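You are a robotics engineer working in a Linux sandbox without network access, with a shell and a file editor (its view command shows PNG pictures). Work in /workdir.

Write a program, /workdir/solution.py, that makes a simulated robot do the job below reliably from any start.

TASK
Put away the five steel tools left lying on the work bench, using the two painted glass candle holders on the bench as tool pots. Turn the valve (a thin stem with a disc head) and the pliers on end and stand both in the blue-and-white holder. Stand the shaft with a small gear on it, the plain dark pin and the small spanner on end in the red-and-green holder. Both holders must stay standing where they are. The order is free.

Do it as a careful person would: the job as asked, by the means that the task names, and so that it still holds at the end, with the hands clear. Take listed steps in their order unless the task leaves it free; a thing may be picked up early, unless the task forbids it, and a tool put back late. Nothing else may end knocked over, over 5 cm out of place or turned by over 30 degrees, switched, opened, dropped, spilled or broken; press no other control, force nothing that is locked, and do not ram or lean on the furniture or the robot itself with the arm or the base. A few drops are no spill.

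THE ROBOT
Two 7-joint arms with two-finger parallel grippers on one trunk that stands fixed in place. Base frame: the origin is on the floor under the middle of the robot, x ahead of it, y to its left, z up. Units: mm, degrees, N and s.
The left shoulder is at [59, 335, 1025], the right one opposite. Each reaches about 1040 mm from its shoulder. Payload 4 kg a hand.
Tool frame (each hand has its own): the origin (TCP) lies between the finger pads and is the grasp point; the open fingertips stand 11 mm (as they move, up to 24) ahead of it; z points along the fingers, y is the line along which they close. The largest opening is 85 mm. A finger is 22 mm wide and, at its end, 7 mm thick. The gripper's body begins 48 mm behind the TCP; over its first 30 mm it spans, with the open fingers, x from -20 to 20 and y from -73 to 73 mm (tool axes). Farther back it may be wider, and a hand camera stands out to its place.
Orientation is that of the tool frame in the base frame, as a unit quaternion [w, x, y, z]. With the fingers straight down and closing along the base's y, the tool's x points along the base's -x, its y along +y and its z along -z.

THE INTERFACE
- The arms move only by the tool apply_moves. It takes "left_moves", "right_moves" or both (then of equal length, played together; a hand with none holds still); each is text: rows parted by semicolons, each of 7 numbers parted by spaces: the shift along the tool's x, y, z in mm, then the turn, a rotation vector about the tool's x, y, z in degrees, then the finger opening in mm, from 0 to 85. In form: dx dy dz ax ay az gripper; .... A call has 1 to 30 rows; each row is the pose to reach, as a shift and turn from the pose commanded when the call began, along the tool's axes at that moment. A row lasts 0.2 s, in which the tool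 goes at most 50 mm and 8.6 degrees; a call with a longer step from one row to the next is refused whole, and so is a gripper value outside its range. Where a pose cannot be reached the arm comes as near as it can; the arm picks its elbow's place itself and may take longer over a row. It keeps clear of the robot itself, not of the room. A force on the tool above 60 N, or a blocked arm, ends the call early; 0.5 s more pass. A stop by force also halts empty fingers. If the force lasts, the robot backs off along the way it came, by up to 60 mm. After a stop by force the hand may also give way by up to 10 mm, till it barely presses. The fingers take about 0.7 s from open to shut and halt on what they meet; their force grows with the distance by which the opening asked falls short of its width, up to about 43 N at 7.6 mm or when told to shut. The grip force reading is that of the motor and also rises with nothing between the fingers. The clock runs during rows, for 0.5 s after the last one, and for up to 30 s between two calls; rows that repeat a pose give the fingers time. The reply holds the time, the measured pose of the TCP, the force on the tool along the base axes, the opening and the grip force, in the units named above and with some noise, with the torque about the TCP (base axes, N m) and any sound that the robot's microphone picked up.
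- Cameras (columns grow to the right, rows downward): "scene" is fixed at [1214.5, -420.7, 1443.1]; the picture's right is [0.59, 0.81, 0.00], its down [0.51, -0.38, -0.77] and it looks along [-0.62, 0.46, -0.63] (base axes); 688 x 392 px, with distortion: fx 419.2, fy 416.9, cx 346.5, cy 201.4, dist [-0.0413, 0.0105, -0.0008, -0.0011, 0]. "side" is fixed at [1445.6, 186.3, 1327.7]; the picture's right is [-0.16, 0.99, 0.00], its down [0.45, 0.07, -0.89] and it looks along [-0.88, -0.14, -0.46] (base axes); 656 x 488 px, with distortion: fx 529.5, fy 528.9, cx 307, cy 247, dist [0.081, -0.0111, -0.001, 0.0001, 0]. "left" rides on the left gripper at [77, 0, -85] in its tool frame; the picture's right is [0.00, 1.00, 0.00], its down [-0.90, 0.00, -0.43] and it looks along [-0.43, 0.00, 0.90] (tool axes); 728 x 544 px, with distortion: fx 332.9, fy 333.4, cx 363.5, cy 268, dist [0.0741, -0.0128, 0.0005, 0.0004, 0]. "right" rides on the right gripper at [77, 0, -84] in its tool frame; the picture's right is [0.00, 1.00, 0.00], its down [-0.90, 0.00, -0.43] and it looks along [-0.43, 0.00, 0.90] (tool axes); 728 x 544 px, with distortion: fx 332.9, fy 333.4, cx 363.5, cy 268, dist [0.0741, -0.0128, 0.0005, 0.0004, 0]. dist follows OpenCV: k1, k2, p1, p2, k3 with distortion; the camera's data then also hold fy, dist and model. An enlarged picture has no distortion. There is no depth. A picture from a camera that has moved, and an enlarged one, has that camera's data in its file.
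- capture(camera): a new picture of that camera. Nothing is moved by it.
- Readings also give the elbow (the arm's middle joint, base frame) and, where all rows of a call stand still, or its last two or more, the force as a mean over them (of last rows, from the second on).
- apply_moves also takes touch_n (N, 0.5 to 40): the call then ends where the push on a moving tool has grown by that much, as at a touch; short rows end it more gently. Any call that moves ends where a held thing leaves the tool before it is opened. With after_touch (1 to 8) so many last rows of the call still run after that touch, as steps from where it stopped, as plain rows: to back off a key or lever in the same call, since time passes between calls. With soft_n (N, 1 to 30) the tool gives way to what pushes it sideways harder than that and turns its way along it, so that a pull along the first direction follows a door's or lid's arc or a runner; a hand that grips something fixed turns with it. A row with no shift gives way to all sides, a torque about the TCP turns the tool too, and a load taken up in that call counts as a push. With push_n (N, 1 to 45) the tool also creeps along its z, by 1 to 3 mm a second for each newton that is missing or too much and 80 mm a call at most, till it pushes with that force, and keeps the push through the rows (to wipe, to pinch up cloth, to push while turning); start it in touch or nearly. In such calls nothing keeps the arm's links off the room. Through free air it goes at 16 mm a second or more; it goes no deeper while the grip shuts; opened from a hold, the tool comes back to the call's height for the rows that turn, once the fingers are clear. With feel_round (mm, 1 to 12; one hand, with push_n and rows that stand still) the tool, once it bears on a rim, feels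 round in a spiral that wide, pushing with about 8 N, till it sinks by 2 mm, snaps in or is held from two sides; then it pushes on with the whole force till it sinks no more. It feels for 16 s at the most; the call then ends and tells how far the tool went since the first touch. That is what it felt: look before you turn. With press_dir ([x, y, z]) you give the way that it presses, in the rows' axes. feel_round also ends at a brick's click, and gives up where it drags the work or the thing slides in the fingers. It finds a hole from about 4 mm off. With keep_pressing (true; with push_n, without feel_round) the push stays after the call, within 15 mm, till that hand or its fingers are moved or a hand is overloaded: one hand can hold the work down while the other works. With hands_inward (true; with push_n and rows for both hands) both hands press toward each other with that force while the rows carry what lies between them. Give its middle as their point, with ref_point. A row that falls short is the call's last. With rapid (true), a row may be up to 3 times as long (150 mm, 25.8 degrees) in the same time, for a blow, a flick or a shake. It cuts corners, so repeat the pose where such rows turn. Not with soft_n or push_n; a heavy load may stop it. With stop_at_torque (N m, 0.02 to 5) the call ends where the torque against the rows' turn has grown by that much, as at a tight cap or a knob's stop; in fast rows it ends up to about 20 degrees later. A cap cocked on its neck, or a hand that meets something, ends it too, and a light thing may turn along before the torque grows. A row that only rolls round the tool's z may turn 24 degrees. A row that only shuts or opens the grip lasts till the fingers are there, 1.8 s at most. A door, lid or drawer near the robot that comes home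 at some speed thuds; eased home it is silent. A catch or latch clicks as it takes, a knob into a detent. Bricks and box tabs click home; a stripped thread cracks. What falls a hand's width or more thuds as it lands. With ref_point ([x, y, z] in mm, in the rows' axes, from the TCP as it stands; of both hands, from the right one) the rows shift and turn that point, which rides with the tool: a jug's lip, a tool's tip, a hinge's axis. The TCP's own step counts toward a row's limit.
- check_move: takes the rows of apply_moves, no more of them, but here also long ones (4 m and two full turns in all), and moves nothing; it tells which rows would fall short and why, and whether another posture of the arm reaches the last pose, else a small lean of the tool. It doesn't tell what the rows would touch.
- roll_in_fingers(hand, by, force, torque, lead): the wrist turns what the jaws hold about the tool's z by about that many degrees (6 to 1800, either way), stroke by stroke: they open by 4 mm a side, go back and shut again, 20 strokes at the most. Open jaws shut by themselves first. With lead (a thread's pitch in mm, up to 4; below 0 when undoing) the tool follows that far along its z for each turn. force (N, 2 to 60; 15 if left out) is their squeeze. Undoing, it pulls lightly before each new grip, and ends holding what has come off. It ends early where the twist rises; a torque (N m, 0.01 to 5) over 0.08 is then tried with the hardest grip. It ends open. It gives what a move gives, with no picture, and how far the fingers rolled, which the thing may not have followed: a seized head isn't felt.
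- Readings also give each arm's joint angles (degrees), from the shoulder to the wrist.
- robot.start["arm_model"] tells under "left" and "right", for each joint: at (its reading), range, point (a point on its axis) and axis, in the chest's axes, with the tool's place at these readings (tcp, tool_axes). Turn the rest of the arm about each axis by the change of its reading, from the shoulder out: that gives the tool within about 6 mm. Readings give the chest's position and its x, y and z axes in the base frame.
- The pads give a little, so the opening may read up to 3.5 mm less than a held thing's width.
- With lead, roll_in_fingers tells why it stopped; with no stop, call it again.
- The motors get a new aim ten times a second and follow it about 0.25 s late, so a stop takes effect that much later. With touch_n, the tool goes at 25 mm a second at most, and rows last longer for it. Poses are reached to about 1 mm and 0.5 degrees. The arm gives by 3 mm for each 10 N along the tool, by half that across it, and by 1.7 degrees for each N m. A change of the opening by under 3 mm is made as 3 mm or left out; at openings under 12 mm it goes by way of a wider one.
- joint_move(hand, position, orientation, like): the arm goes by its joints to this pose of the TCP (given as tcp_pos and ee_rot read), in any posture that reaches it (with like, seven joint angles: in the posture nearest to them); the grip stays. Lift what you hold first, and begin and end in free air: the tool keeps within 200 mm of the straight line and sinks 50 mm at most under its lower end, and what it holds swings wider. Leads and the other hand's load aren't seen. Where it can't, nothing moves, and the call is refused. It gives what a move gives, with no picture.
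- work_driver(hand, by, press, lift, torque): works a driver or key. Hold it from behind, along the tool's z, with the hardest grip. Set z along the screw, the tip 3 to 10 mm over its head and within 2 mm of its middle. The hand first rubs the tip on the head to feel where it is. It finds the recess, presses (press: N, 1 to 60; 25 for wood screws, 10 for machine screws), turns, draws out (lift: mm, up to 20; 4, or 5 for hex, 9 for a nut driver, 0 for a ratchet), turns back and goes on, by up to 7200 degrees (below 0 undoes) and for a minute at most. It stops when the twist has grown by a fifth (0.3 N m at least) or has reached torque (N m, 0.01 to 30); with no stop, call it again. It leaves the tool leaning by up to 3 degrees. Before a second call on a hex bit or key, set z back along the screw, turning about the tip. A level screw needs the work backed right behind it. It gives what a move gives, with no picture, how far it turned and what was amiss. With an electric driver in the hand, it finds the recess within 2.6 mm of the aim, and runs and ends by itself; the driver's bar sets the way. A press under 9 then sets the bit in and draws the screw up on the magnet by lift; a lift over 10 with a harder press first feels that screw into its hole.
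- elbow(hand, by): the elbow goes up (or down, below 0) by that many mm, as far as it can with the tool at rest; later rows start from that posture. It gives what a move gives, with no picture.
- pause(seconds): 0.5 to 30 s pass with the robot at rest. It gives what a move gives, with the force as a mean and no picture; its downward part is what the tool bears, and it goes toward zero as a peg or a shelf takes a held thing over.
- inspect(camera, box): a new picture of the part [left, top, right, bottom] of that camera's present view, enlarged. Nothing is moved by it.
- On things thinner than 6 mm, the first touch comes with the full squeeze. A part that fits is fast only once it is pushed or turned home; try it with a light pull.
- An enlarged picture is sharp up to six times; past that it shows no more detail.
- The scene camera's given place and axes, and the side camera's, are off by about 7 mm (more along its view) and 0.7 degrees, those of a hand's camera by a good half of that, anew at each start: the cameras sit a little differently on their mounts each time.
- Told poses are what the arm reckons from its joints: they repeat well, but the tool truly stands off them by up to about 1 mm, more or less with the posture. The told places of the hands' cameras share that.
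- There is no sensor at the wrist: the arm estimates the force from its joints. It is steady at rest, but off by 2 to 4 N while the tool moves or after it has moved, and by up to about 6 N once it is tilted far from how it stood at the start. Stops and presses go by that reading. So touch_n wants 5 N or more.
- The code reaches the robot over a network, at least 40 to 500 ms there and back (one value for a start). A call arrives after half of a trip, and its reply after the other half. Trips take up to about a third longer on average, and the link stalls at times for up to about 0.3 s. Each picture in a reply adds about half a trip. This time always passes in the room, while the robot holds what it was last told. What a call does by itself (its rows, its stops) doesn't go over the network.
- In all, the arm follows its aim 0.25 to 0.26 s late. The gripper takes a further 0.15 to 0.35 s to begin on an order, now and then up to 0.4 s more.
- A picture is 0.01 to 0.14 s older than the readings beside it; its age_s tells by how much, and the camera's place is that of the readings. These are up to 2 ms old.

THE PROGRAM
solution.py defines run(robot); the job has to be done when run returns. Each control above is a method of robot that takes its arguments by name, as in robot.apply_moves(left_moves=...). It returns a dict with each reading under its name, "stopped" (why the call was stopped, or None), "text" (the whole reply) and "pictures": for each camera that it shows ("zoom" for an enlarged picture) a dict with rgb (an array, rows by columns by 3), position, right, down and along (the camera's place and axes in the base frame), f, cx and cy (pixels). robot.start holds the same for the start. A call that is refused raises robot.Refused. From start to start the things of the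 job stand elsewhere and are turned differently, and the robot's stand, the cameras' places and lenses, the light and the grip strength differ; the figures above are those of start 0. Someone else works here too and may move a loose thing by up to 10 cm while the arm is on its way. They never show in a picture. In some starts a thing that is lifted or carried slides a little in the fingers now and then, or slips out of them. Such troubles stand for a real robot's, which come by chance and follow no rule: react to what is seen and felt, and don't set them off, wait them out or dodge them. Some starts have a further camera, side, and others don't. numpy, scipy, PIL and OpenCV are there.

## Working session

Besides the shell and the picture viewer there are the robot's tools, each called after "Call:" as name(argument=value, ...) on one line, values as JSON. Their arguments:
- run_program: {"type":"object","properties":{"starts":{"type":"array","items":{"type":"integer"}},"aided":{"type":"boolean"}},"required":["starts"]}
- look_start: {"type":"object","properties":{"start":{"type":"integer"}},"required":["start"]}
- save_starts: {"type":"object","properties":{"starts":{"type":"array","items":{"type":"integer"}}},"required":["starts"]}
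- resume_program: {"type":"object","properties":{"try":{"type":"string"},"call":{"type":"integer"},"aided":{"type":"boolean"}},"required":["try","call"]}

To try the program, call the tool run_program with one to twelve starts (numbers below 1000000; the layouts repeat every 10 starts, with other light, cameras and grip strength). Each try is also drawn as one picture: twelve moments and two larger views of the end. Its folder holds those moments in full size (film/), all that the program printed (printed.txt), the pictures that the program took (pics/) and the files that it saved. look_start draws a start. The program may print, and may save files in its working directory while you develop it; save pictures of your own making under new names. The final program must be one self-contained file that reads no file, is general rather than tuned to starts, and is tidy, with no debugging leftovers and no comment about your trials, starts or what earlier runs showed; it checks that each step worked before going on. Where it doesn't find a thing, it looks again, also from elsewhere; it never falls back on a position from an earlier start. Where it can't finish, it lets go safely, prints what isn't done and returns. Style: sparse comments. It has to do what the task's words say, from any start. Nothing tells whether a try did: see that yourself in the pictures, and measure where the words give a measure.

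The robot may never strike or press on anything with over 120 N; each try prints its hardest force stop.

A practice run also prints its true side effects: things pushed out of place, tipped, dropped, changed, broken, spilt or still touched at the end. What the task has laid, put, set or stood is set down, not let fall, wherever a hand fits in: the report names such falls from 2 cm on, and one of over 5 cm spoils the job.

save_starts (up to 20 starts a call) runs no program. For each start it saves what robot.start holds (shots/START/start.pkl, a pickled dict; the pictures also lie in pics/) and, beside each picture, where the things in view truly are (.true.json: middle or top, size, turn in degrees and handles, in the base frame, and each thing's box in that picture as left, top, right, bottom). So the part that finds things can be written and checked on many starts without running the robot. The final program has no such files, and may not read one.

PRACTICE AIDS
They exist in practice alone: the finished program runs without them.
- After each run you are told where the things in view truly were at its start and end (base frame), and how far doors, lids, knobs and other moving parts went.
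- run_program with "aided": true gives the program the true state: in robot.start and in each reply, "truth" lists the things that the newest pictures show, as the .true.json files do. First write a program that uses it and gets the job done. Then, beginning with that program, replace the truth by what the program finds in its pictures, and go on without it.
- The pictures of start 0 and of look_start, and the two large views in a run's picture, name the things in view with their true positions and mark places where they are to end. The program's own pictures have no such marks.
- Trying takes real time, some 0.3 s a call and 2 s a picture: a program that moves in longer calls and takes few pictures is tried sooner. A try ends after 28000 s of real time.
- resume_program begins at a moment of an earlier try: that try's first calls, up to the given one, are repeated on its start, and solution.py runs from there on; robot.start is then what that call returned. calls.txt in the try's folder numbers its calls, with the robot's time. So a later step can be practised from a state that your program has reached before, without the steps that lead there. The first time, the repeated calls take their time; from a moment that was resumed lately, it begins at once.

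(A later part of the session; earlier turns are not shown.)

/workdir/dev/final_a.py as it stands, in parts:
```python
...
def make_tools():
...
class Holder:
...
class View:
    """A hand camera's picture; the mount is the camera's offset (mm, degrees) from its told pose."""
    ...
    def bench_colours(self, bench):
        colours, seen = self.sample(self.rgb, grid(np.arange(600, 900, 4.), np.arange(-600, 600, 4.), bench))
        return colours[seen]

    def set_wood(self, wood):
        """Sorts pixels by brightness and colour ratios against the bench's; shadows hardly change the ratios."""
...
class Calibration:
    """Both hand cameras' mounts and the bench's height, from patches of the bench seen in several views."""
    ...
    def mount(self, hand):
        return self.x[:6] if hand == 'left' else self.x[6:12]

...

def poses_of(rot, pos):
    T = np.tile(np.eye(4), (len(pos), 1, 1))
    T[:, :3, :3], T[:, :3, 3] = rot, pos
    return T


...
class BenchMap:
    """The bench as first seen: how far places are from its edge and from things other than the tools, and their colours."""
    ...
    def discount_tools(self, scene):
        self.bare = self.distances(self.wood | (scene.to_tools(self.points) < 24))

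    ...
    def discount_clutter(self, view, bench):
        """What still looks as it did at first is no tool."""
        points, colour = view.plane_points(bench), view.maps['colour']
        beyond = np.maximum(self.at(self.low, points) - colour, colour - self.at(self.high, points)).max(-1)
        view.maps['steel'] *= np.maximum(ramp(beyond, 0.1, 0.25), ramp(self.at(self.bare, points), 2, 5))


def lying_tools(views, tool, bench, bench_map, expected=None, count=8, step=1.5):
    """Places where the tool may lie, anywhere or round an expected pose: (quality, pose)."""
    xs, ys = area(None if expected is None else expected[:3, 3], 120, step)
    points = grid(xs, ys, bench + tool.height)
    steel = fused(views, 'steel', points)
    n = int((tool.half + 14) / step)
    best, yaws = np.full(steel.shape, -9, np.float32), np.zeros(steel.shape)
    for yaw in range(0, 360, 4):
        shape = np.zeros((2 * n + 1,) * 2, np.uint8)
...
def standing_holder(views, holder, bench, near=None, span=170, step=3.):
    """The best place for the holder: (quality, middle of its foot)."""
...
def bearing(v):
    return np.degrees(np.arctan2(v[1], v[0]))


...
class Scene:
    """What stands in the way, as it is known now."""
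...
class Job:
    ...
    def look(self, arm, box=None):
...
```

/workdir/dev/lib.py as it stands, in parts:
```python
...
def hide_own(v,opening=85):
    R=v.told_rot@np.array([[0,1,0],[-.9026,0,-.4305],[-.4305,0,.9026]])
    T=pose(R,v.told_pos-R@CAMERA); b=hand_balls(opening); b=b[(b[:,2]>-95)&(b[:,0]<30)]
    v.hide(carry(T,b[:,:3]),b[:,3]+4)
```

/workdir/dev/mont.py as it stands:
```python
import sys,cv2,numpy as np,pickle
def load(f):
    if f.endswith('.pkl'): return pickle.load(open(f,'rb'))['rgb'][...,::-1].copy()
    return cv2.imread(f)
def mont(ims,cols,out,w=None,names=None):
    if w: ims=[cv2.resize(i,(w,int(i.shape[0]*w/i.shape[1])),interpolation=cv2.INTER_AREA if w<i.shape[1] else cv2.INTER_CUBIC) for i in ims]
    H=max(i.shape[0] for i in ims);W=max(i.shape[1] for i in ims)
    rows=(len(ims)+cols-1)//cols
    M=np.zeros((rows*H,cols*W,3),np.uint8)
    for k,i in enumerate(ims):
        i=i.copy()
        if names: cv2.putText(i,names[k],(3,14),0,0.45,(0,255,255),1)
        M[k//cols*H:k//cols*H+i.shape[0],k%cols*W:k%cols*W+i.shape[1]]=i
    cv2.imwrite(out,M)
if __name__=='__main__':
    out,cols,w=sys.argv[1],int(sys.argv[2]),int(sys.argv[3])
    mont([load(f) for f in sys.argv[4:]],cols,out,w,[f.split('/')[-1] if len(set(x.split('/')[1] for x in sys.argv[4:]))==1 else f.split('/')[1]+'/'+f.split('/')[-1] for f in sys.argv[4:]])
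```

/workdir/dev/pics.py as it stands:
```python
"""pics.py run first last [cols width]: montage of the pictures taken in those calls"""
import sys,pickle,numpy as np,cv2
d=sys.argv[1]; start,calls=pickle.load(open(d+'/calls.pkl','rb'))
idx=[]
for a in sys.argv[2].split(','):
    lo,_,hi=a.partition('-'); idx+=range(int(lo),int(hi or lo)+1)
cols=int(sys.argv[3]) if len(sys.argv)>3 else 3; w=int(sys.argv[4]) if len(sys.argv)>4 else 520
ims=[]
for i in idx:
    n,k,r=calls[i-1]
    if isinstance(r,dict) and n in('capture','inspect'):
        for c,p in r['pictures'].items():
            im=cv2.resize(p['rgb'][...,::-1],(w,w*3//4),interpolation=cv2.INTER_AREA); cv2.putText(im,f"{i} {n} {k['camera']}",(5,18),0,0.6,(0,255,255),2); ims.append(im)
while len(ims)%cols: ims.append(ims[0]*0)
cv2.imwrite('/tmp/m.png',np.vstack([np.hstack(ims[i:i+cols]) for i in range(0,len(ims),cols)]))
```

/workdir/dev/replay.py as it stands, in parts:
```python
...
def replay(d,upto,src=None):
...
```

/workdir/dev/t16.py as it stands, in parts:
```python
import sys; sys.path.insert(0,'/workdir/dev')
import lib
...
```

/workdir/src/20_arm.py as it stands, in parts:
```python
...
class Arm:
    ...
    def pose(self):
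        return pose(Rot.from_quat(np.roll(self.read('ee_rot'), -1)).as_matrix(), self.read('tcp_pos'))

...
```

```bash
cd /workdir && python3 dev/sm.py 019; grep -n -A200 "PLAN pair" runs/019_start207/log.txt | grep -vE "travel|route" | cut -c1-220 | head -70; cat dev/replay.py; cat dev/lib.py
```

```text
019_start204 
  18 spanner r q.92(4>2) q.94(3>3) f-2.9 S.96 10 
  54 pin right q.99(1>1) q.0(1>0) f-0.9 S.98 10/9 
  89 shaft lef SLIP[612.1 250.1 872.6] [103 the gear shaft slipped ] 
  108 shaft rig q.96(2>2) q.98(2>2) f0.1 S.98 10/9/7 
  149 valve lef q.97(2>2) q.96(2>1) f-1.2 S.92 180 
  187 pliers le SLIP[657.2 338.6 901.5] [201 the pair of pliers slipped ] 
  206 pliers le q.89(3>3) q.88(4>4) f-2.3 S.84 180/3 | 245 469| END real 850 cpu 47
019_start205 
  18 spanner r q.94(1>1) q.94(2>2) f0.8 S.97 5 
  54 pin right q.99(1>2) q.97(1>2) f-1.0 S.7 5/8 
  93 shaft lef q.93(1>2) q.95(2>1) f-1.1 S.94 5/8/8 
  129 valve lef q.98(2>3) q.97(2>2) f2.1 S.99 180 
  162 pliers le q.93(6>5) q.85(5>5) f-1.5 S.84 180/3 | 202 374| END real 680 cpu 36
019_start206 
  18 spanner r q.91(1>2) q.95(1>1) f0.8 S.99 6 
  54 pin right q.98(2>1) q.98(1>1) f-1.0 S.68 6/6 
  93 shaft lef q.94(2>1) q.98(2>1) f-0.6 S.95 6/6/10 
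  129 valve lef q.97(3>1) q.96(1>1) f-0.6 S.97 180 
  162 pliers le q.95(4>4) q.87(5>5) f-0.4 S.85 180/4 | 202 396| END real 739 cpu 37
019_start207 
  18 spanner r q.98(1>1) q.94(1>2) f1.4 S.95 6 
  55 pin right q.97(2>3) q.0(1>2) f1.9 S.99 6/8 
  92 shaft rig NP q.97(2>2) q.97(1>2) f2.0 S.99 6/8/5 
  135 valve lef q.97(0>0) q.97(0>0) f-0.3 S.0 180 
  169 pliers le SLIP[ 667.4   54.6 1047.3] [185 the pair of pliers slipped ] 
  189 RELAY [201 the pair of pliers is gone from its place ] 
  217 RELAY [226 the pair of pliers is gone from its place ] 
  243 RELAY [252 the pair of pliers is gone from its place ] 
  277 RELAY [286 the pair of pliers is gone from its place ] [330 it was not found ] 
  345 RELAY [354 the pair of pliers is gone from its place ] [400 it was not found ] | 401 900| END real 1623 cpu 149
134:169 317| PLAN pair of pliers left (1, -43, 19.4, 25, 1, 0, 0) 0.0 1.2
136-172 326| post 2.6 [  67.  251. -150.] [ 0.3  1.  -0. ]
138-174 327| spot pair of pliers 1.04 [652.7 321.  804.2] 0.3 err[ 0.7 -2.   0.2] tilt 89/0
139-177 337| touch 801.3 stopped in row 19 (left hand): the force on the tool changed by as much as was asked; the commanded pose now lies on the row's line, as far along as the tool got [-1.3 -0.1  0.9]
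140-179 338| spot pair of pliers 1.0 [652.6 320.9 804.2] 0.3 err[ 0.6 -2.1  0.2] tilt 89/0
141-181 341| grip 19.5 19.4 24.2 [-1.1 -0.1 -0.3] [-0.2  0.1  0.7]
144-185 350| STOP joint_move stopped (left hand): the held thing left the tool; the commanded pose is now the measured one
145-185 350| SOUND heard: thud, thud
146-185 350| SLIP 0.0 [ 667.4   54.6 1047.3] stopped (left hand): the held thing left the tool; the commanded pose is now the measured one
147-185 350| TROUBLE the pair of pliers slipped 
148-189 353| spot pair of pliers 0.63 [749.8  62.6 804.2] -111.7 err[-2.2  2.6  0.2] tilt 89/0
149-189 353| RELAY pair of pliers right (-1, -43, 19.4, 45, 1, 0, 0)
152-196 371| spot pair of pliers 0.85 [745.9  60.6 804.2] -111.6 err[-6.1  0.6  0.2] tilt 89/0
153-199 382| touch 800.67 stopped in row 22 (right hand): the force on the tool changed by as much as was asked; the commanded pose now lies on the row's line, as far along as the tool got [ 0.7 -2.   1.6]
154-201 383| TROUBLE the pair of pliers is gone from its place 
158-217 419| spot pair of pliers 0.56 [748.4  61.1 804.2] -111.5 err[-3.6  1.1  0.2] tilt 89/0
159-217 419| RELAY pair of pliers right (-1, -43, 19.4, 45, 1, 0, 0)
161-221 427| spot pair of pliers 0.76 [746.   61.2 804.2] -111.5 err[-6.   1.2  0.2] tilt 89/0
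162-224 438| touch 800.73 stopped in row 20 (right hand): the force on the tool changed by as much as was asked; the commanded pose now lies on the row's line, as far along as the tool got [ 1.3 -1.4  3.4]
163-226 439| TROUBLE the pair of pliers is gone from its place 
167-243 477| spot pair of pliers 0.5 [748.3  61.1 804.2] -111.5 err[-3.7  1.1  0.2] tilt 89/0
168-243 477| RELAY pair of pliers right (-1, -43, 19.4, 30, 1, 0, 0)
170-247 487| spot pair of pliers 0.68 [745.6  61.3 804.2] -111.3 err[-6.4  1.3  0.2] tilt 89/0
171-250 498| touch 800.77 stopped in row 21 (right hand): the force on the tool changed by as much as was asked; the commanded pose now lies on the row's line, as far along as the tool got [ 0.6 -1.8  3.6]
172-252 499| TROUBLE the pair of pliers is gone from its place 
178-277 564| spot pair of pliers 0.44 [748.4  61.2 804.2] -112.0 err[-3.6  1.2  0.2] tilt 89/0
179-277 564| RELAY pair of pliers right (-1, -43, 19.4, 30, 1, 0, 0)
181-281 574| spot pair of pliers 0.58 [745.9  61.  804.2] -111.2 err[-6.1  1.   0.2] tilt 89/0
182-284 584| touch 800.61 stopped in row 19 (right hand): the force on the tool changed by as much as was asked; the commanded pose now lies on the row's line, as far along as the tool got [-0.5 -2.9  1.8]
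183-286 585| TROUBLE the pair of pliers is gone from its place 
195-330 706| TROUBLE it was not found 
200-345 744| spot pair of pliers 0.46 [748.4  61.6 804.2] -111.6 err[-3.6  1.6  0.2] tilt 89/0
201-345 744| RELAY pair of pliers right (-1, -43, 19.4, 56, 1, 0, 0)
203-349 753| spot pair of pliers 0.57 [746.1  60.9 804.2] -111.6 err[-5.9  0.9  0.2] tilt 89/0
204-352 764| touch 800.77 stopped in row 22 (right hand): the force on the tool changed by as much as was asked; the commanded pose now lies on the row's line, as far along as the tool got [ 0.9 -2.2  3.3]
205-354 765| TROUBLE the pair of pliers is gone from its place 
217-400 894| TROUBLE it was not found 
219-401 900| END real 1623 cpu 149
"""replay(run_dir, upto): runs that try's own solution.py on its recorded replies; gives its globals and the Job."""
import pickle,sys,os,gc
class Stop(BaseException): pass
class Fake:
    class Refused(Exception): pass
    def __init__(s,d,upto):
        s.start,s.calls=pickle.load(open(d+'/calls.pkl','rb')); s.i=0; s.upto=upto
    def __getattr__(s,name):
        def call(**k):
            if s.i>=min(s.upto,len(s.calls)): raise Stop
            n,kk,r=s.calls[s.i]; s.i+=1
            if n!=name: print('DIVERGED at',s.i,n,name); raise Stop
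            if isinstance(r,str): raise s.Refused(r)
            return r
        return call
def replay(d,upto,src=None):
    G={}; exec(compile(open(src or d+'/solution.py').read(),'solution.py','exec'),G)
    os.makedirs('/tmp/rp',exist_ok=True); G['_S'].out='/tmp/rp'
    frames={}
    try: G['_run'](G['_Rec'](Fake(d,upto)))
    except Stop:
        tb=sys.exc_info()[2]
        while tb: frames[tb.tb_frame.f_code.co_name]=dict(tb.tb_frame.f_locals); tb=tb.tb_next
    return G,frames
import glob,pickle,time,sys,json
for _f in sorted(glob.glob('/workdir/src/[1-8]*.py')): exec(compile(open(_f).read(),_f,'exec'))
from mont import mont
np.set_printoptions(suppress=True,linewidth=200,precision=2)
NAMES={'pair of pliers':'pair of pliers','gear shaft':'pinion shaft','pin':'steel drift pin','spanner':'old spanner','valve':'engine valve','pliers':'pair of pliers'}
def hide_own(v,opening=85):
    R=v.told_rot@np.array([[0,1,0],[-.9026,0,-.4305],[-.4305,0,.9026]])
    T=pose(R,v.told_pos-R@CAMERA); b=hand_balls(opening); b=b[(b[:,2]>-95)&(b[:,0]<30)]
    v.hide(carry(T,b[:,:3]),b[:,3]+4)
```

```bash
cd /workdir && python3 dev/pics.py runs/019_start207 188,189,196,201,217,226 2 728
```

```text
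(no output)
```

View /tmp/m.png

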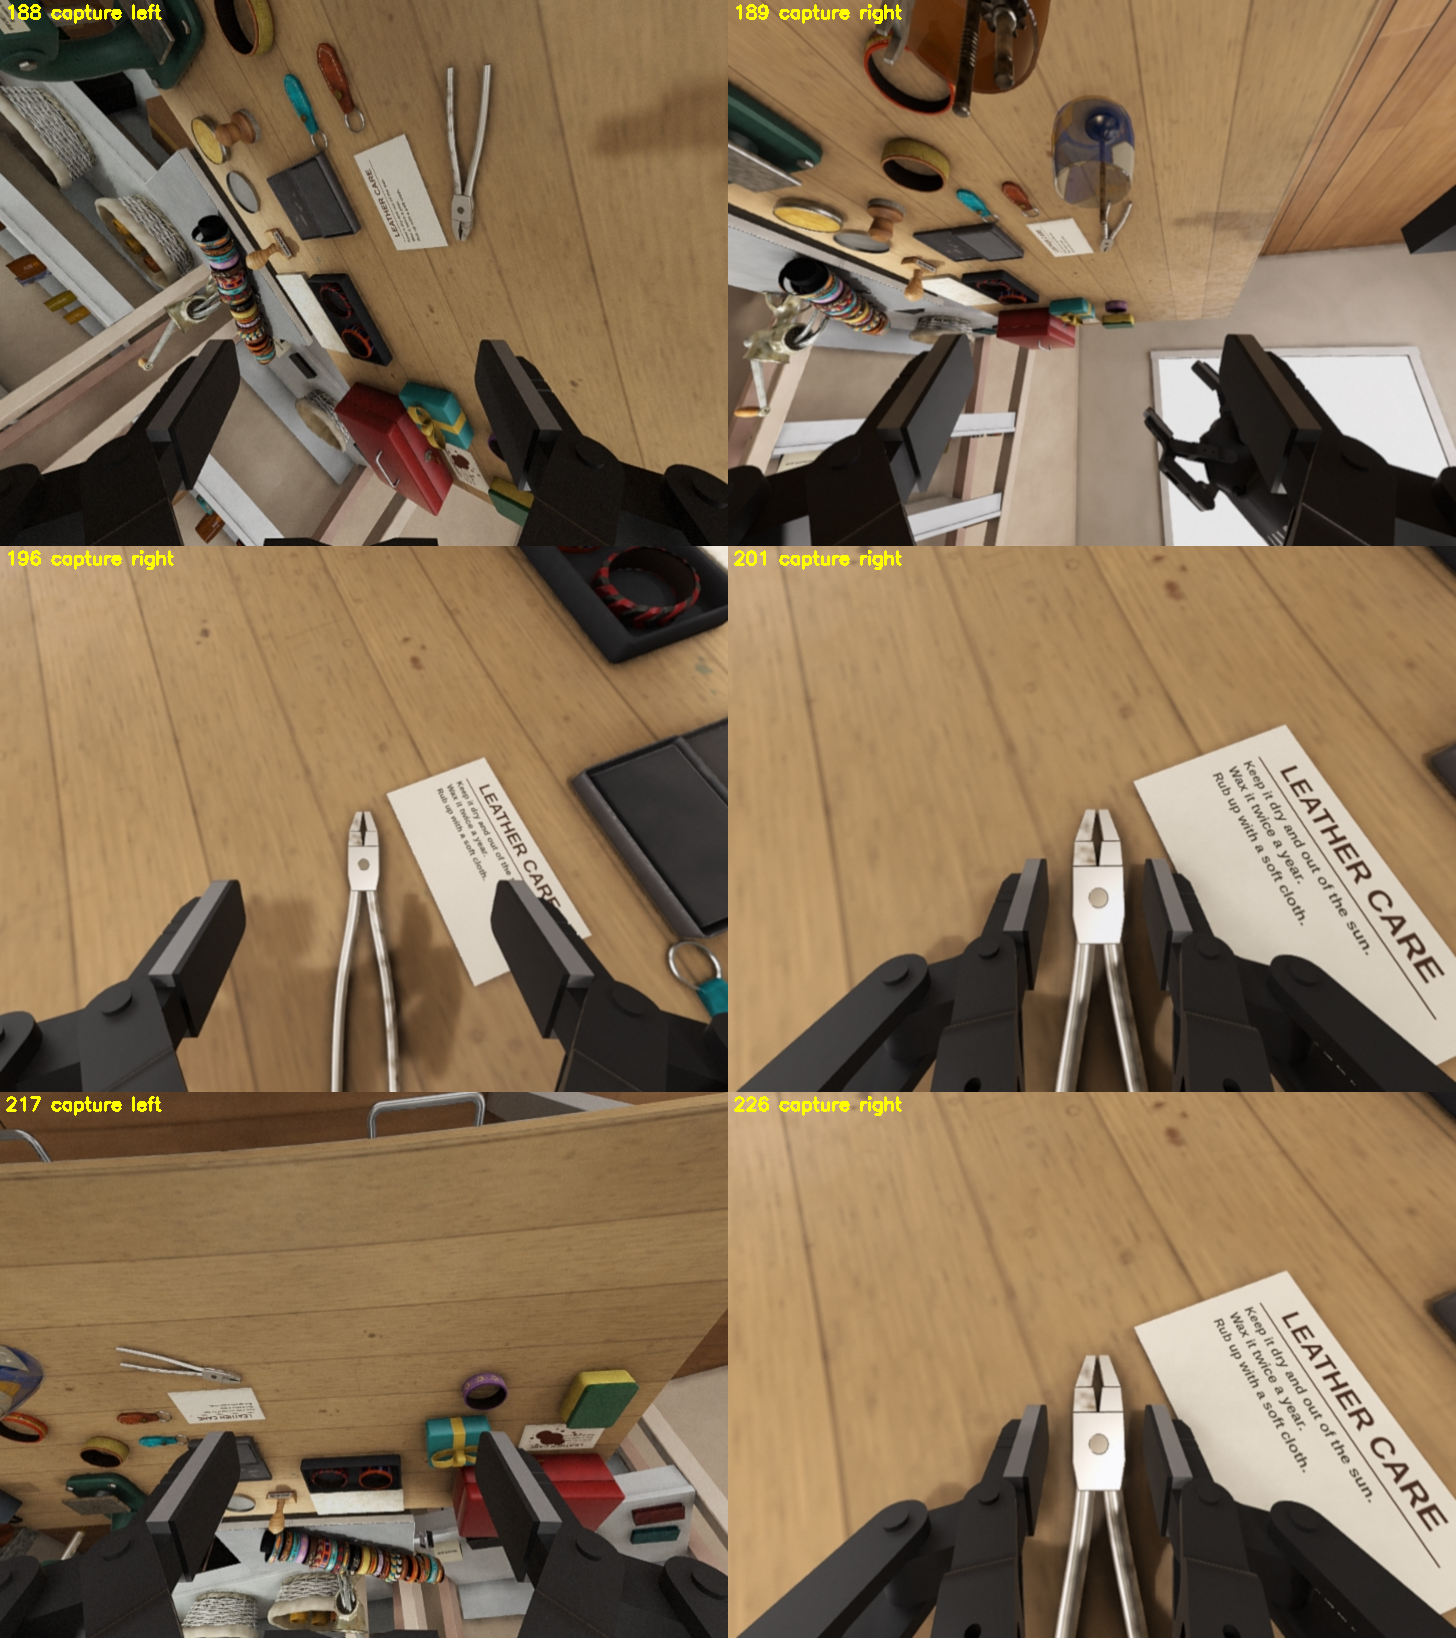

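```bash
cd /workdir && cat > dev/t17.py <<'E'
import sys; sys.path.insert(0,'/workdir/dev')
from replay import *
import numpy as np
G,fr=replay('runs/019_start207',200)
job=fr['aim']['self']; tool=fr['aim']['tool']; g=fr['aim']['g']; before=fr['aim']['before']
rb=g.arm.robot._r; rb.upto=201
v=job.look(g.arm)
def place(x): return G['poses_of'](G['turn'](G['UP'],x[:,2]),np.c_[x[:,:2],np.full(len(x),job.bench+tool.height)])
print(G['fit']([v],tool.pieces,place,(*before[:2,3],G['bearing'](before[:,0])),[3,3,3],[1.5]*3,'steel'))
print([(round(q,2),T[:2,3]) for q,T in G['lying_tools']([v],tool,job.bench,job.bench_map,before)])
import cv2; cv2.imwrite('/tmp/m.png',np.hstack([v.maps['steel']*255,v.free*255]))
E
python3 dev/t17.py
```

```text
(array([ 746.1,   60.3, -111.9]), np.float64(0.45603016173398053), np.float64(0.4041916167664671))
[(np.float64(0.25), array([746.1,  60.2])), (np.float64(0.12), array([748.5,  55.2])), (np.float64(0.17), array([781.9, 149.6])), (np.float64(0.15), array([784.5, 141.2])), (np.float64(0.11), array([762.2, 104.7])), (np.float64(0.15), array([767. , 107.1])), (np.float64(0.25), array([746.1,  60.3]))][ WARN:0@40.576] global loadsave.cpp:1063 imwrite_ Unsupported depth image for selected encoder is fallbacked to CV_8U.
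```

View /tmp/m.png

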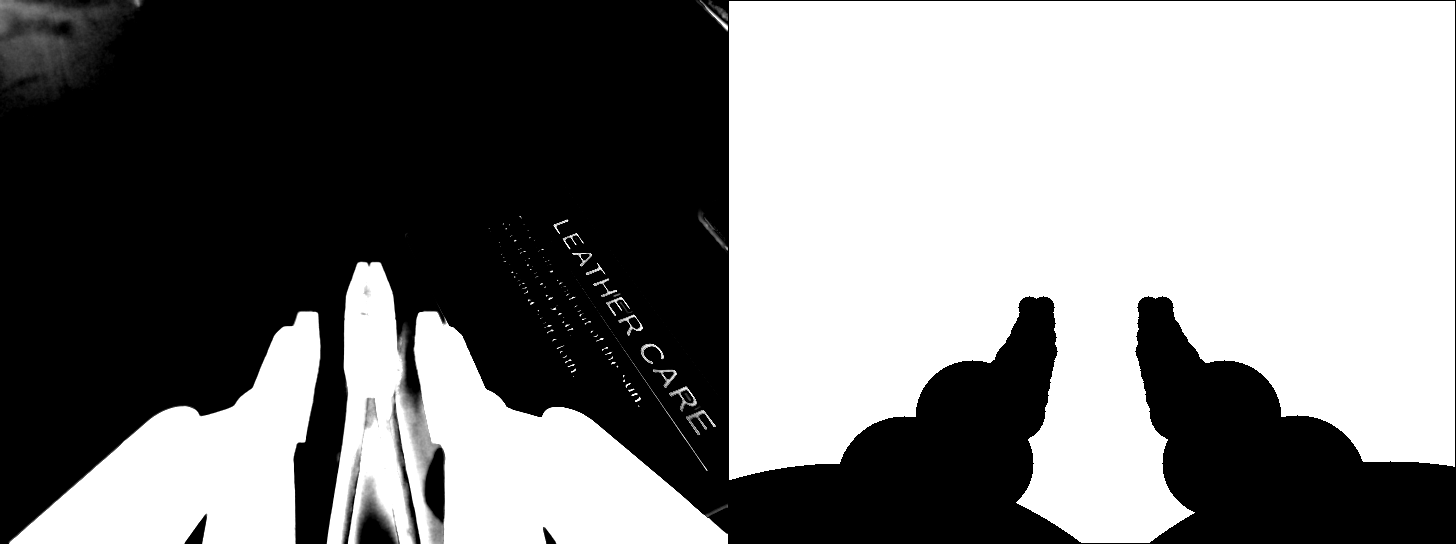

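```bash
cd /workdir && awk '{printf "%s:%s:%s ", $1,$2,substr($4,1,1)}' runs/018_start205/calls.txt | fold -w 220 | sed -n 5,16p; ls runs/018_start205/pics | head -5; ls runs/018_start205/pics/*.png | wc -l; cat dev/mont.py
```

```text
:a 86:180.9:a 87:182.5:a 88:182.6:i 89:186.1:j 90:189.1:j 91:191.8:j 92:194.6:j 93:197.3:j 94:197.4:c 95:197.7:i 96:200.0:a 97:200.1:c 98:200.4:i 99:201.8:a 100:205.9:a 101:207.9:a 102:210.8:a 103:210.8:c 104:211.2:i 105
:213.3:a 106:215.3:a 107:216.5:a 108:218.3:a 109:218.4:c 110:218.7:i 111:222.1:j 112:224.9:j 113:227.7:j 114:230.2:j 115:232.7:j 116:232.8:c 117:235.4:a 118:239.3:a 119:243.5:a 120:244.4:a 121:244.5:c 122:245.9:a 123:247
.4:a 124:249.0:a 125:249.1:i 126:252.2:j 127:253.6:a 128:255.7:a 129:255.8:c 130:256.0:c 131:260.0:j 132:262.4:j 133:265.1:j 134:269.4:j 135:272.3:j 136:275.4:j 137:275.5:c 138:281.4:j 139:284.6:j 140:287.6:j 141:290.5:j
 142:290.6:c 143:295.0:j 144:297.4:j 145:297.5:c 146:302.8:j 147:306.8:j 148:311.0:j 149:313.9:j 150:314.0:c 151:318.4:j 152:318.5:c 153:322.5:j 154:324.5:j 155:326.6:j 156:329.1:j 157:329.2:c 158:336.1:j 159:338.9:j 160
:342.1:j 161:345.1:j 162:345.2:c 163:350.1:j 164:352.5:j 165:352.6:c 166:358.5:j 167:362.5:j 168:366.8:j 169:369.6:j 170:369.7:c 171:375.1:j 172:378.5:j 173:381.3:j 174:384.1:j 175:384.1:c 176:386.5:a 177:390.2:a 178:394
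.9:a 179:395.7:a 180:395.8:c 181:397.0:a 182:398.6:a 183:400.2:a 184:400.3:i 185:403.1:j 186:405.6:j 187:409.5:j 188:409.6:c 189:409.9:i 190:412.0:a 191:412.1:c 192:412.3:i 193:413.6:a 194:416.9:a 195:418.8:a 196:422.0:a
 197:422.3:c 198:422.6:i 199:424.2:a 200:426.2:a 201:427.3:a 202:429.1:a 203:429.1:c 204:429.5:i 205:432.8:j 206:436.0:j 207:437.9:j 208:438.0:c 209:440.3:a 210:444.1:a 211:448.7:a 212:449.5:a 213:449.6:c 214:451.0:a 215
:452.8:a 216:454.4:a 217:454.5:i 218:458.0:j 219:460.8:j 220:463.9:j 221:464.0:c 222:464.3:i 223:466.8:a 224:466.9:c 225:467.1:i 226:468.4:a 227:472.0:a 228:474.0:a 229:477.4:a 230:477.5:c 231:477.8:i 232:479.4:a 233:481
.6:a 234:482.8:a 235:484.4:a 236:484.5:c 237:484.8:i 238:485.2:c 239:485.5:c 240:489.9:j 241:492.5:j 242:495.1:j 243:497.6:j 244:499.8:j 245:502.2:j 246:502.3:c 247:508.1:j 248:511.2:j 249:514.2:j 250:517.2:j 251:517.3:c
 252:521.8:j 253:524.1:j 254:524.2:c 255:529.5:j 256:533.5:j 257:537.7:j 258:540.5:j 259:540.6:c 260:544.8:j 261:544.9:c 262:551.0:j 263:554.4:j 264:558.3:j 265:560.9:j 266:563.5:j 267:566.1:j 268:566.1:c 269:568.5:a 270
:572.1:a 271:576.8:a 272:577.5:a 273:577.6:c 274:579.0:a 275:580.6:a 276:582.2:a 277:582.3:i 278:585.8:j 279:588.7:j 280:592.2:j 281:592.3:c 282:592.5:i 283:595.1:a 284:595.2:c 285:595.5:i 286:596.6:a 287:600.0:a 288:601
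.8:a 289:604.7:a 290:604.8:c 291:605.1:i 292:606.8:a 293:608.8:a 294:609.8:a 295:611.8:a 296:611.9:c 297:612.1:i 298:615.1:j 299:617.6:j 300:620.0:j 301:622.5:j 302:625.2:j 303:629.1:j 304:632.6:j 000_left.json
000_left.png
000_right.json
000_right.png
000_scene.json
92
import sys,cv2,numpy as np,pickle
def load(f):
    if f.endswith('.pkl'): return pickle.load(open(f,'rb'))['rgb'][...,::-1].copy()
    return cv2.imread(f)
def mont(ims,cols,out,w=None,names=None):
    if w: ims=[cv2.resize(i,(w,int(i.shape[0]*w/i.shape[1])),interpolation=cv2.INTER_AREA if w<i.shape[1] else cv2.INTER_CUBIC) for i in ims]
    H=max(i.shape[0] for i in ims);W=max(i.shape[1] for i in ims)
    rows=(len(ims)+cols-1)//cols
    M=np.zeros((rows*H,cols*W,3),np.uint8)
    for k,i in enumerate(ims):
        i=i.copy()
        if names: cv2.putText(i,names[k],(3,14),0,0.45,(0,255,255),1)
        M[k//cols*H:k//cols*H+i.shape[0],k%cols*W:k%cols*W+i.shape[1]]=i
    cv2.imwrite(out,M)
if __name__=='__main__':
    out,cols,w=sys.argv[1],int(sys.argv[2]),int(sys.argv[3])
    mont([load(f) for f in sys.argv[4:]],cols,out,w,[f.split('/')[-1] if len(set(x.split('/')[1] for x in sys.argv[4:]))==1 else f.split('/')[1]+'/'+f.split('/')[-1] for f in sys.argv[4:]])
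```

```bash
cd /workdir && ls runs/018_start205/pics/*.png | xargs -n1 basename | tr '\n' ' '
```

```text
000_left.png 000_right.png 000_scene.png 000_side.png 002_left.png 005_left.png 008_left.png 010_right.png 013_right.png 016_right.png 018_left.png 022_right.png 034_right.png 041_right.png 049_left.png 050_right.png 055_right.png 062_right.png 066_zoom.png 073_right.png 074_zoom.png 076_right.png 077_zoom.png 083_right.png 084_zoom.png 090_right.png 091_zoom.png 100_right.png 106_right.png 111_zoom.png 118_right.png 119_zoom.png 121_right.png 122_zoom.png 128_right.png 129_zoom.png 135_right.png 136_zoom.png 143_left.png 149_left.png 153_zoom.png 157_left.png 158_right.png 167_left.png 173_left.png 176_left.png 182_left.png 184_left.png 190_right.png 196_right.png 199_right.png 205_right.png 211_left.png 216_left.png 220_zoom.png 225_left.png 226_zoom.png 228_left.png 229_zoom.png 234_left.png 235_zoom.png 241_left.png 242_zoom.png 246_left.png 251_left.png 256_zoom.png 260_left.png 261_zoom.png 263_left.png 264_zoom.png 270_left.png 271_zoom.png 276_left.png 277_zoom.png 278_left.png 279_right.png 286_left.png 292_left.png 295_left.png 301_left.png 303_left.png 311_right.png 316_right.png 320_zoom.png 324_right.png 325_zoom.png 327_right.png 328_zoom.png 334_right.png 335_zoom.png 340_right.png 341_zoom.png 
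```

```bash
cd /workdir/runs/018_start205/pics && python3 /workdir/dev/mont.py /tmp/m.png 4 400 ./149_left.png ./157_left.png ./158_right.png ./167_left.png ./173_left.png ./176_left.png ./182_left.png ./184_left.png ./190_right.png ./196_right.png ./278_left.png ./279_right.png ./286_left.png ./303_left.png ./311_right.png ./316_right.png
```

```text
(no output)
```

View /tmp/m.png

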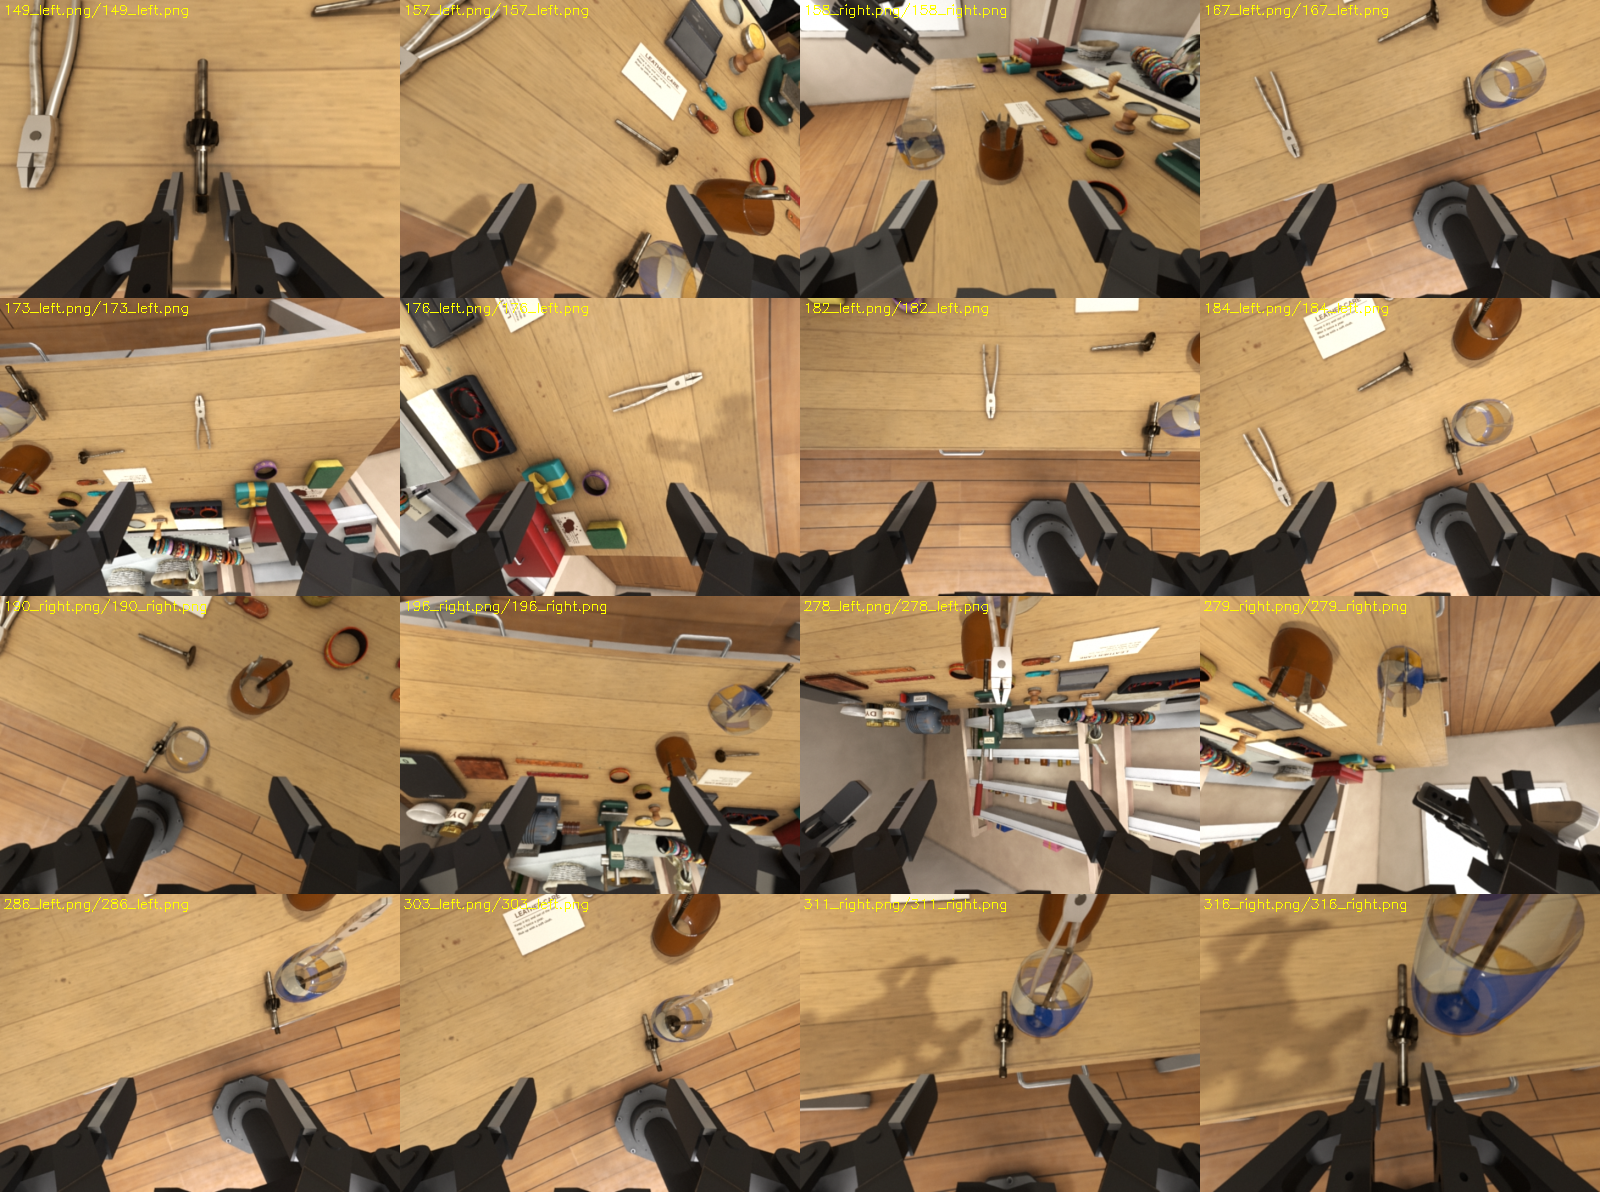

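```bash
cd /workdir && cat runs/018_start205/pics/167_left.json | head -c 700; echo; cat > dev/t18.py <<'E'
import sys; sys.path.insert(0,'/workdir/dev')
from lib import *
def log(*a): pass
def pic(f):
    d=json.load(open(f[:-4]+'.json')); d['rgb']=cv2.imread(f)[...,::-1].copy(); return d
def mk(f,mount=np.zeros(6)):
    v=View(pic(f),f.split('_')[-1][:-4],mount); hide_own(v); v.name=f.split('/')[-1]; return v
def setup(d):
    fs=[f for f in sorted(glob.glob(d+'/pics/*.png')) if not f.split('/')[-1].startswith('000') and 'zoom' not in f]
    views=[mk(f) for f in fs[:8]]; cal=Calibration(views); bench=cal.x[12]
    wood={h:np.median(np.vstack([v.bench_colours(bench) for v in views if v.hand==h]),0) for h in('left','right')}
    for v in views: v.set_wood(wood[v.hand])
    bm=BenchMap(views,bench); H={'red':Holder('red',1.05),'blue':Holder('blue',1)}
    for h in H.values(): h.centre=standing_holder(views,h,bench)[1]
    tools=make_tools()
    for t in tools: t.pose=max(lying_tools(views,t,bench,bm),key=lambda f:f[0])[1]
    bm.discount_tools(Scene(bench,bm,H.values(),tools))
    def view(n):
        f=glob.glob(d+'/pics/%03d_*.png'%n)[0]; v=mk(f,cal.mount(f.split('_')[-1][:-4])); v.set_wood(wood[v.hand]); bm.discount_clutter(v,bench); return v
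    return bench,bm,H,tools,view
if __name__=='__main__':
    bench,bm,H,tools,view=setup('runs/018_start205'); t=tools[2]; print(bench,[h.centre for h in H.values()],[t.pose[:2,3] for t in tools])
    V=[view(n) for n in(157,158,167,173,176,182,184,190,196)]
    for k in range(2,10):
        f=sorted(lying_tools(V[:k],t,bench,bm),key=lambda f:-f[0])[:3]; print(k,[(round(float(q),2),T[:2,3].round(),round(bearing(T[:,0]))) for q,T in f])
    for v in V:
        f=sorted(lying_tools([v],t,bench,bm),key=lambda f:-f[0])[:3]; print(v.name,[(round(float(q),2),T[:2,3].round(),round(bearing(T[:,0]))) for q,T in f])
    mont([np.dstack([np.uint8(v.maps['steel']*(0.5+0.5*v.free)*255)]*3) for v in V],3,'/tmp/m.png',520)
E
python3 dev/t18.py
```

```text
{"position": [595.0, 126.7, 1150.2], "right": [-0.3415, -0.9399, -0.0032], "down": [-0.9381, 0.3406, 0.0629], "along": [-0.058, 0.0245, -0.998], "f": 332.9, "cx": 363.5, "cy": 268.0, "fy": 333.4, "dist": [0.0741, -0.0128, 0.0005, 0.0004, 0], "model": "radial", "age_s": 0.026}
799.4154865506588 [array([ 764.43, -125.57,  799.42]), array([622.69, -61.05, 799.42])] [array([ 670.91, -299.84]), array([ 733.35, -399.58]), array([662.93, 201.2 ]), array([771.93,  53.53]), array([702.25, 321.28])]
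2 [(0.57, array([953., 538.]), 71), (0.56, array([952., 535.]), -109), (0.39, array([ 868., -283.]), -61)]
3 [(0.57, array([953., 538.]), 71), (0.56, array([952., 535.]), -109), (0.39, array([ 868., -283.]), -61)]
4 [(0.58, array([953., 538.]), 71), (0.56, array([952., 535.]), -109), (0.31, array([1041.,  238.]), -89)]
5 [(0.29, array([599.,  -7.]), -3), (0.27, array([596.,  -8.]), 176), (0.26, array([770.,  52.]), 97)]
6 [(0.3, array([598.,  -7.]), -2), (0.29, array([597.,  -7.]), 178), (0.26, array([658., 321.]), 9)]
7 [(0.35, array([600., -10.]), -7), (0.3, array([596.,  -8.]), 176), (0.25, array([772.,   9.]), 92)]
8 [(0.33, array([600., -10.]), -7), (0.29, array([598., -10.]), 173), (0.29, array([961., -19.]), -89)]
9 [(0.32, array([600., -10.]), -7), (0.29, array([600., -10.]), 173), (0.24, array([1043.,  274.]), -89)]
157_left.png [(0.39, array([ 868., -283.]), -61), (0.36, array([ 869., -283.]), 121), (0.35, array([599.,  -7.]), 0)]
158_right.png [(0.57, array([953., 538.]), 71), (0.56, array([952., 535.]), -109), (0.36, array([772.,   8.]), -89)]
167_left.png [(0.5, array([599., -10.]), -7), (0.46, array([597.,  -9.]), 173), (0.3, array([770.,  57.]), 96)]
173_left.png [(0.47, array([ 877., -251.]), 128), (0.45, array([ 877., -252.]), -52), (0.39, array([1008.,  491.]), -163)]
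176_left.png [(0.43, array([722., 330.]), 6), (0.41, array([723., 331.]), -173), (0.39, array([666., 321.]), 12)]
182_left.png [(0.42, array([660., 321.]), 11), (0.4, array([661., 321.]), -169), (0.38, array([598.,  -7.]), -2)]
184_left.png [(0.58, array([599., -10.]), -8), (0.52, array([600., -10.]), 173), (0.32, array([668., 323.]), -176)]
190_right.png [(0.54, array([599., -13.]), -9), (0.49, array([599., -13.]), 172), (0.34, array([677., 307.]), -11)]
196_right.png [(0.37, array([601., -12.]), -8), (0.36, array([780.,   7.]), 32), (0.36, array([778.,   6.]), -147)]
```

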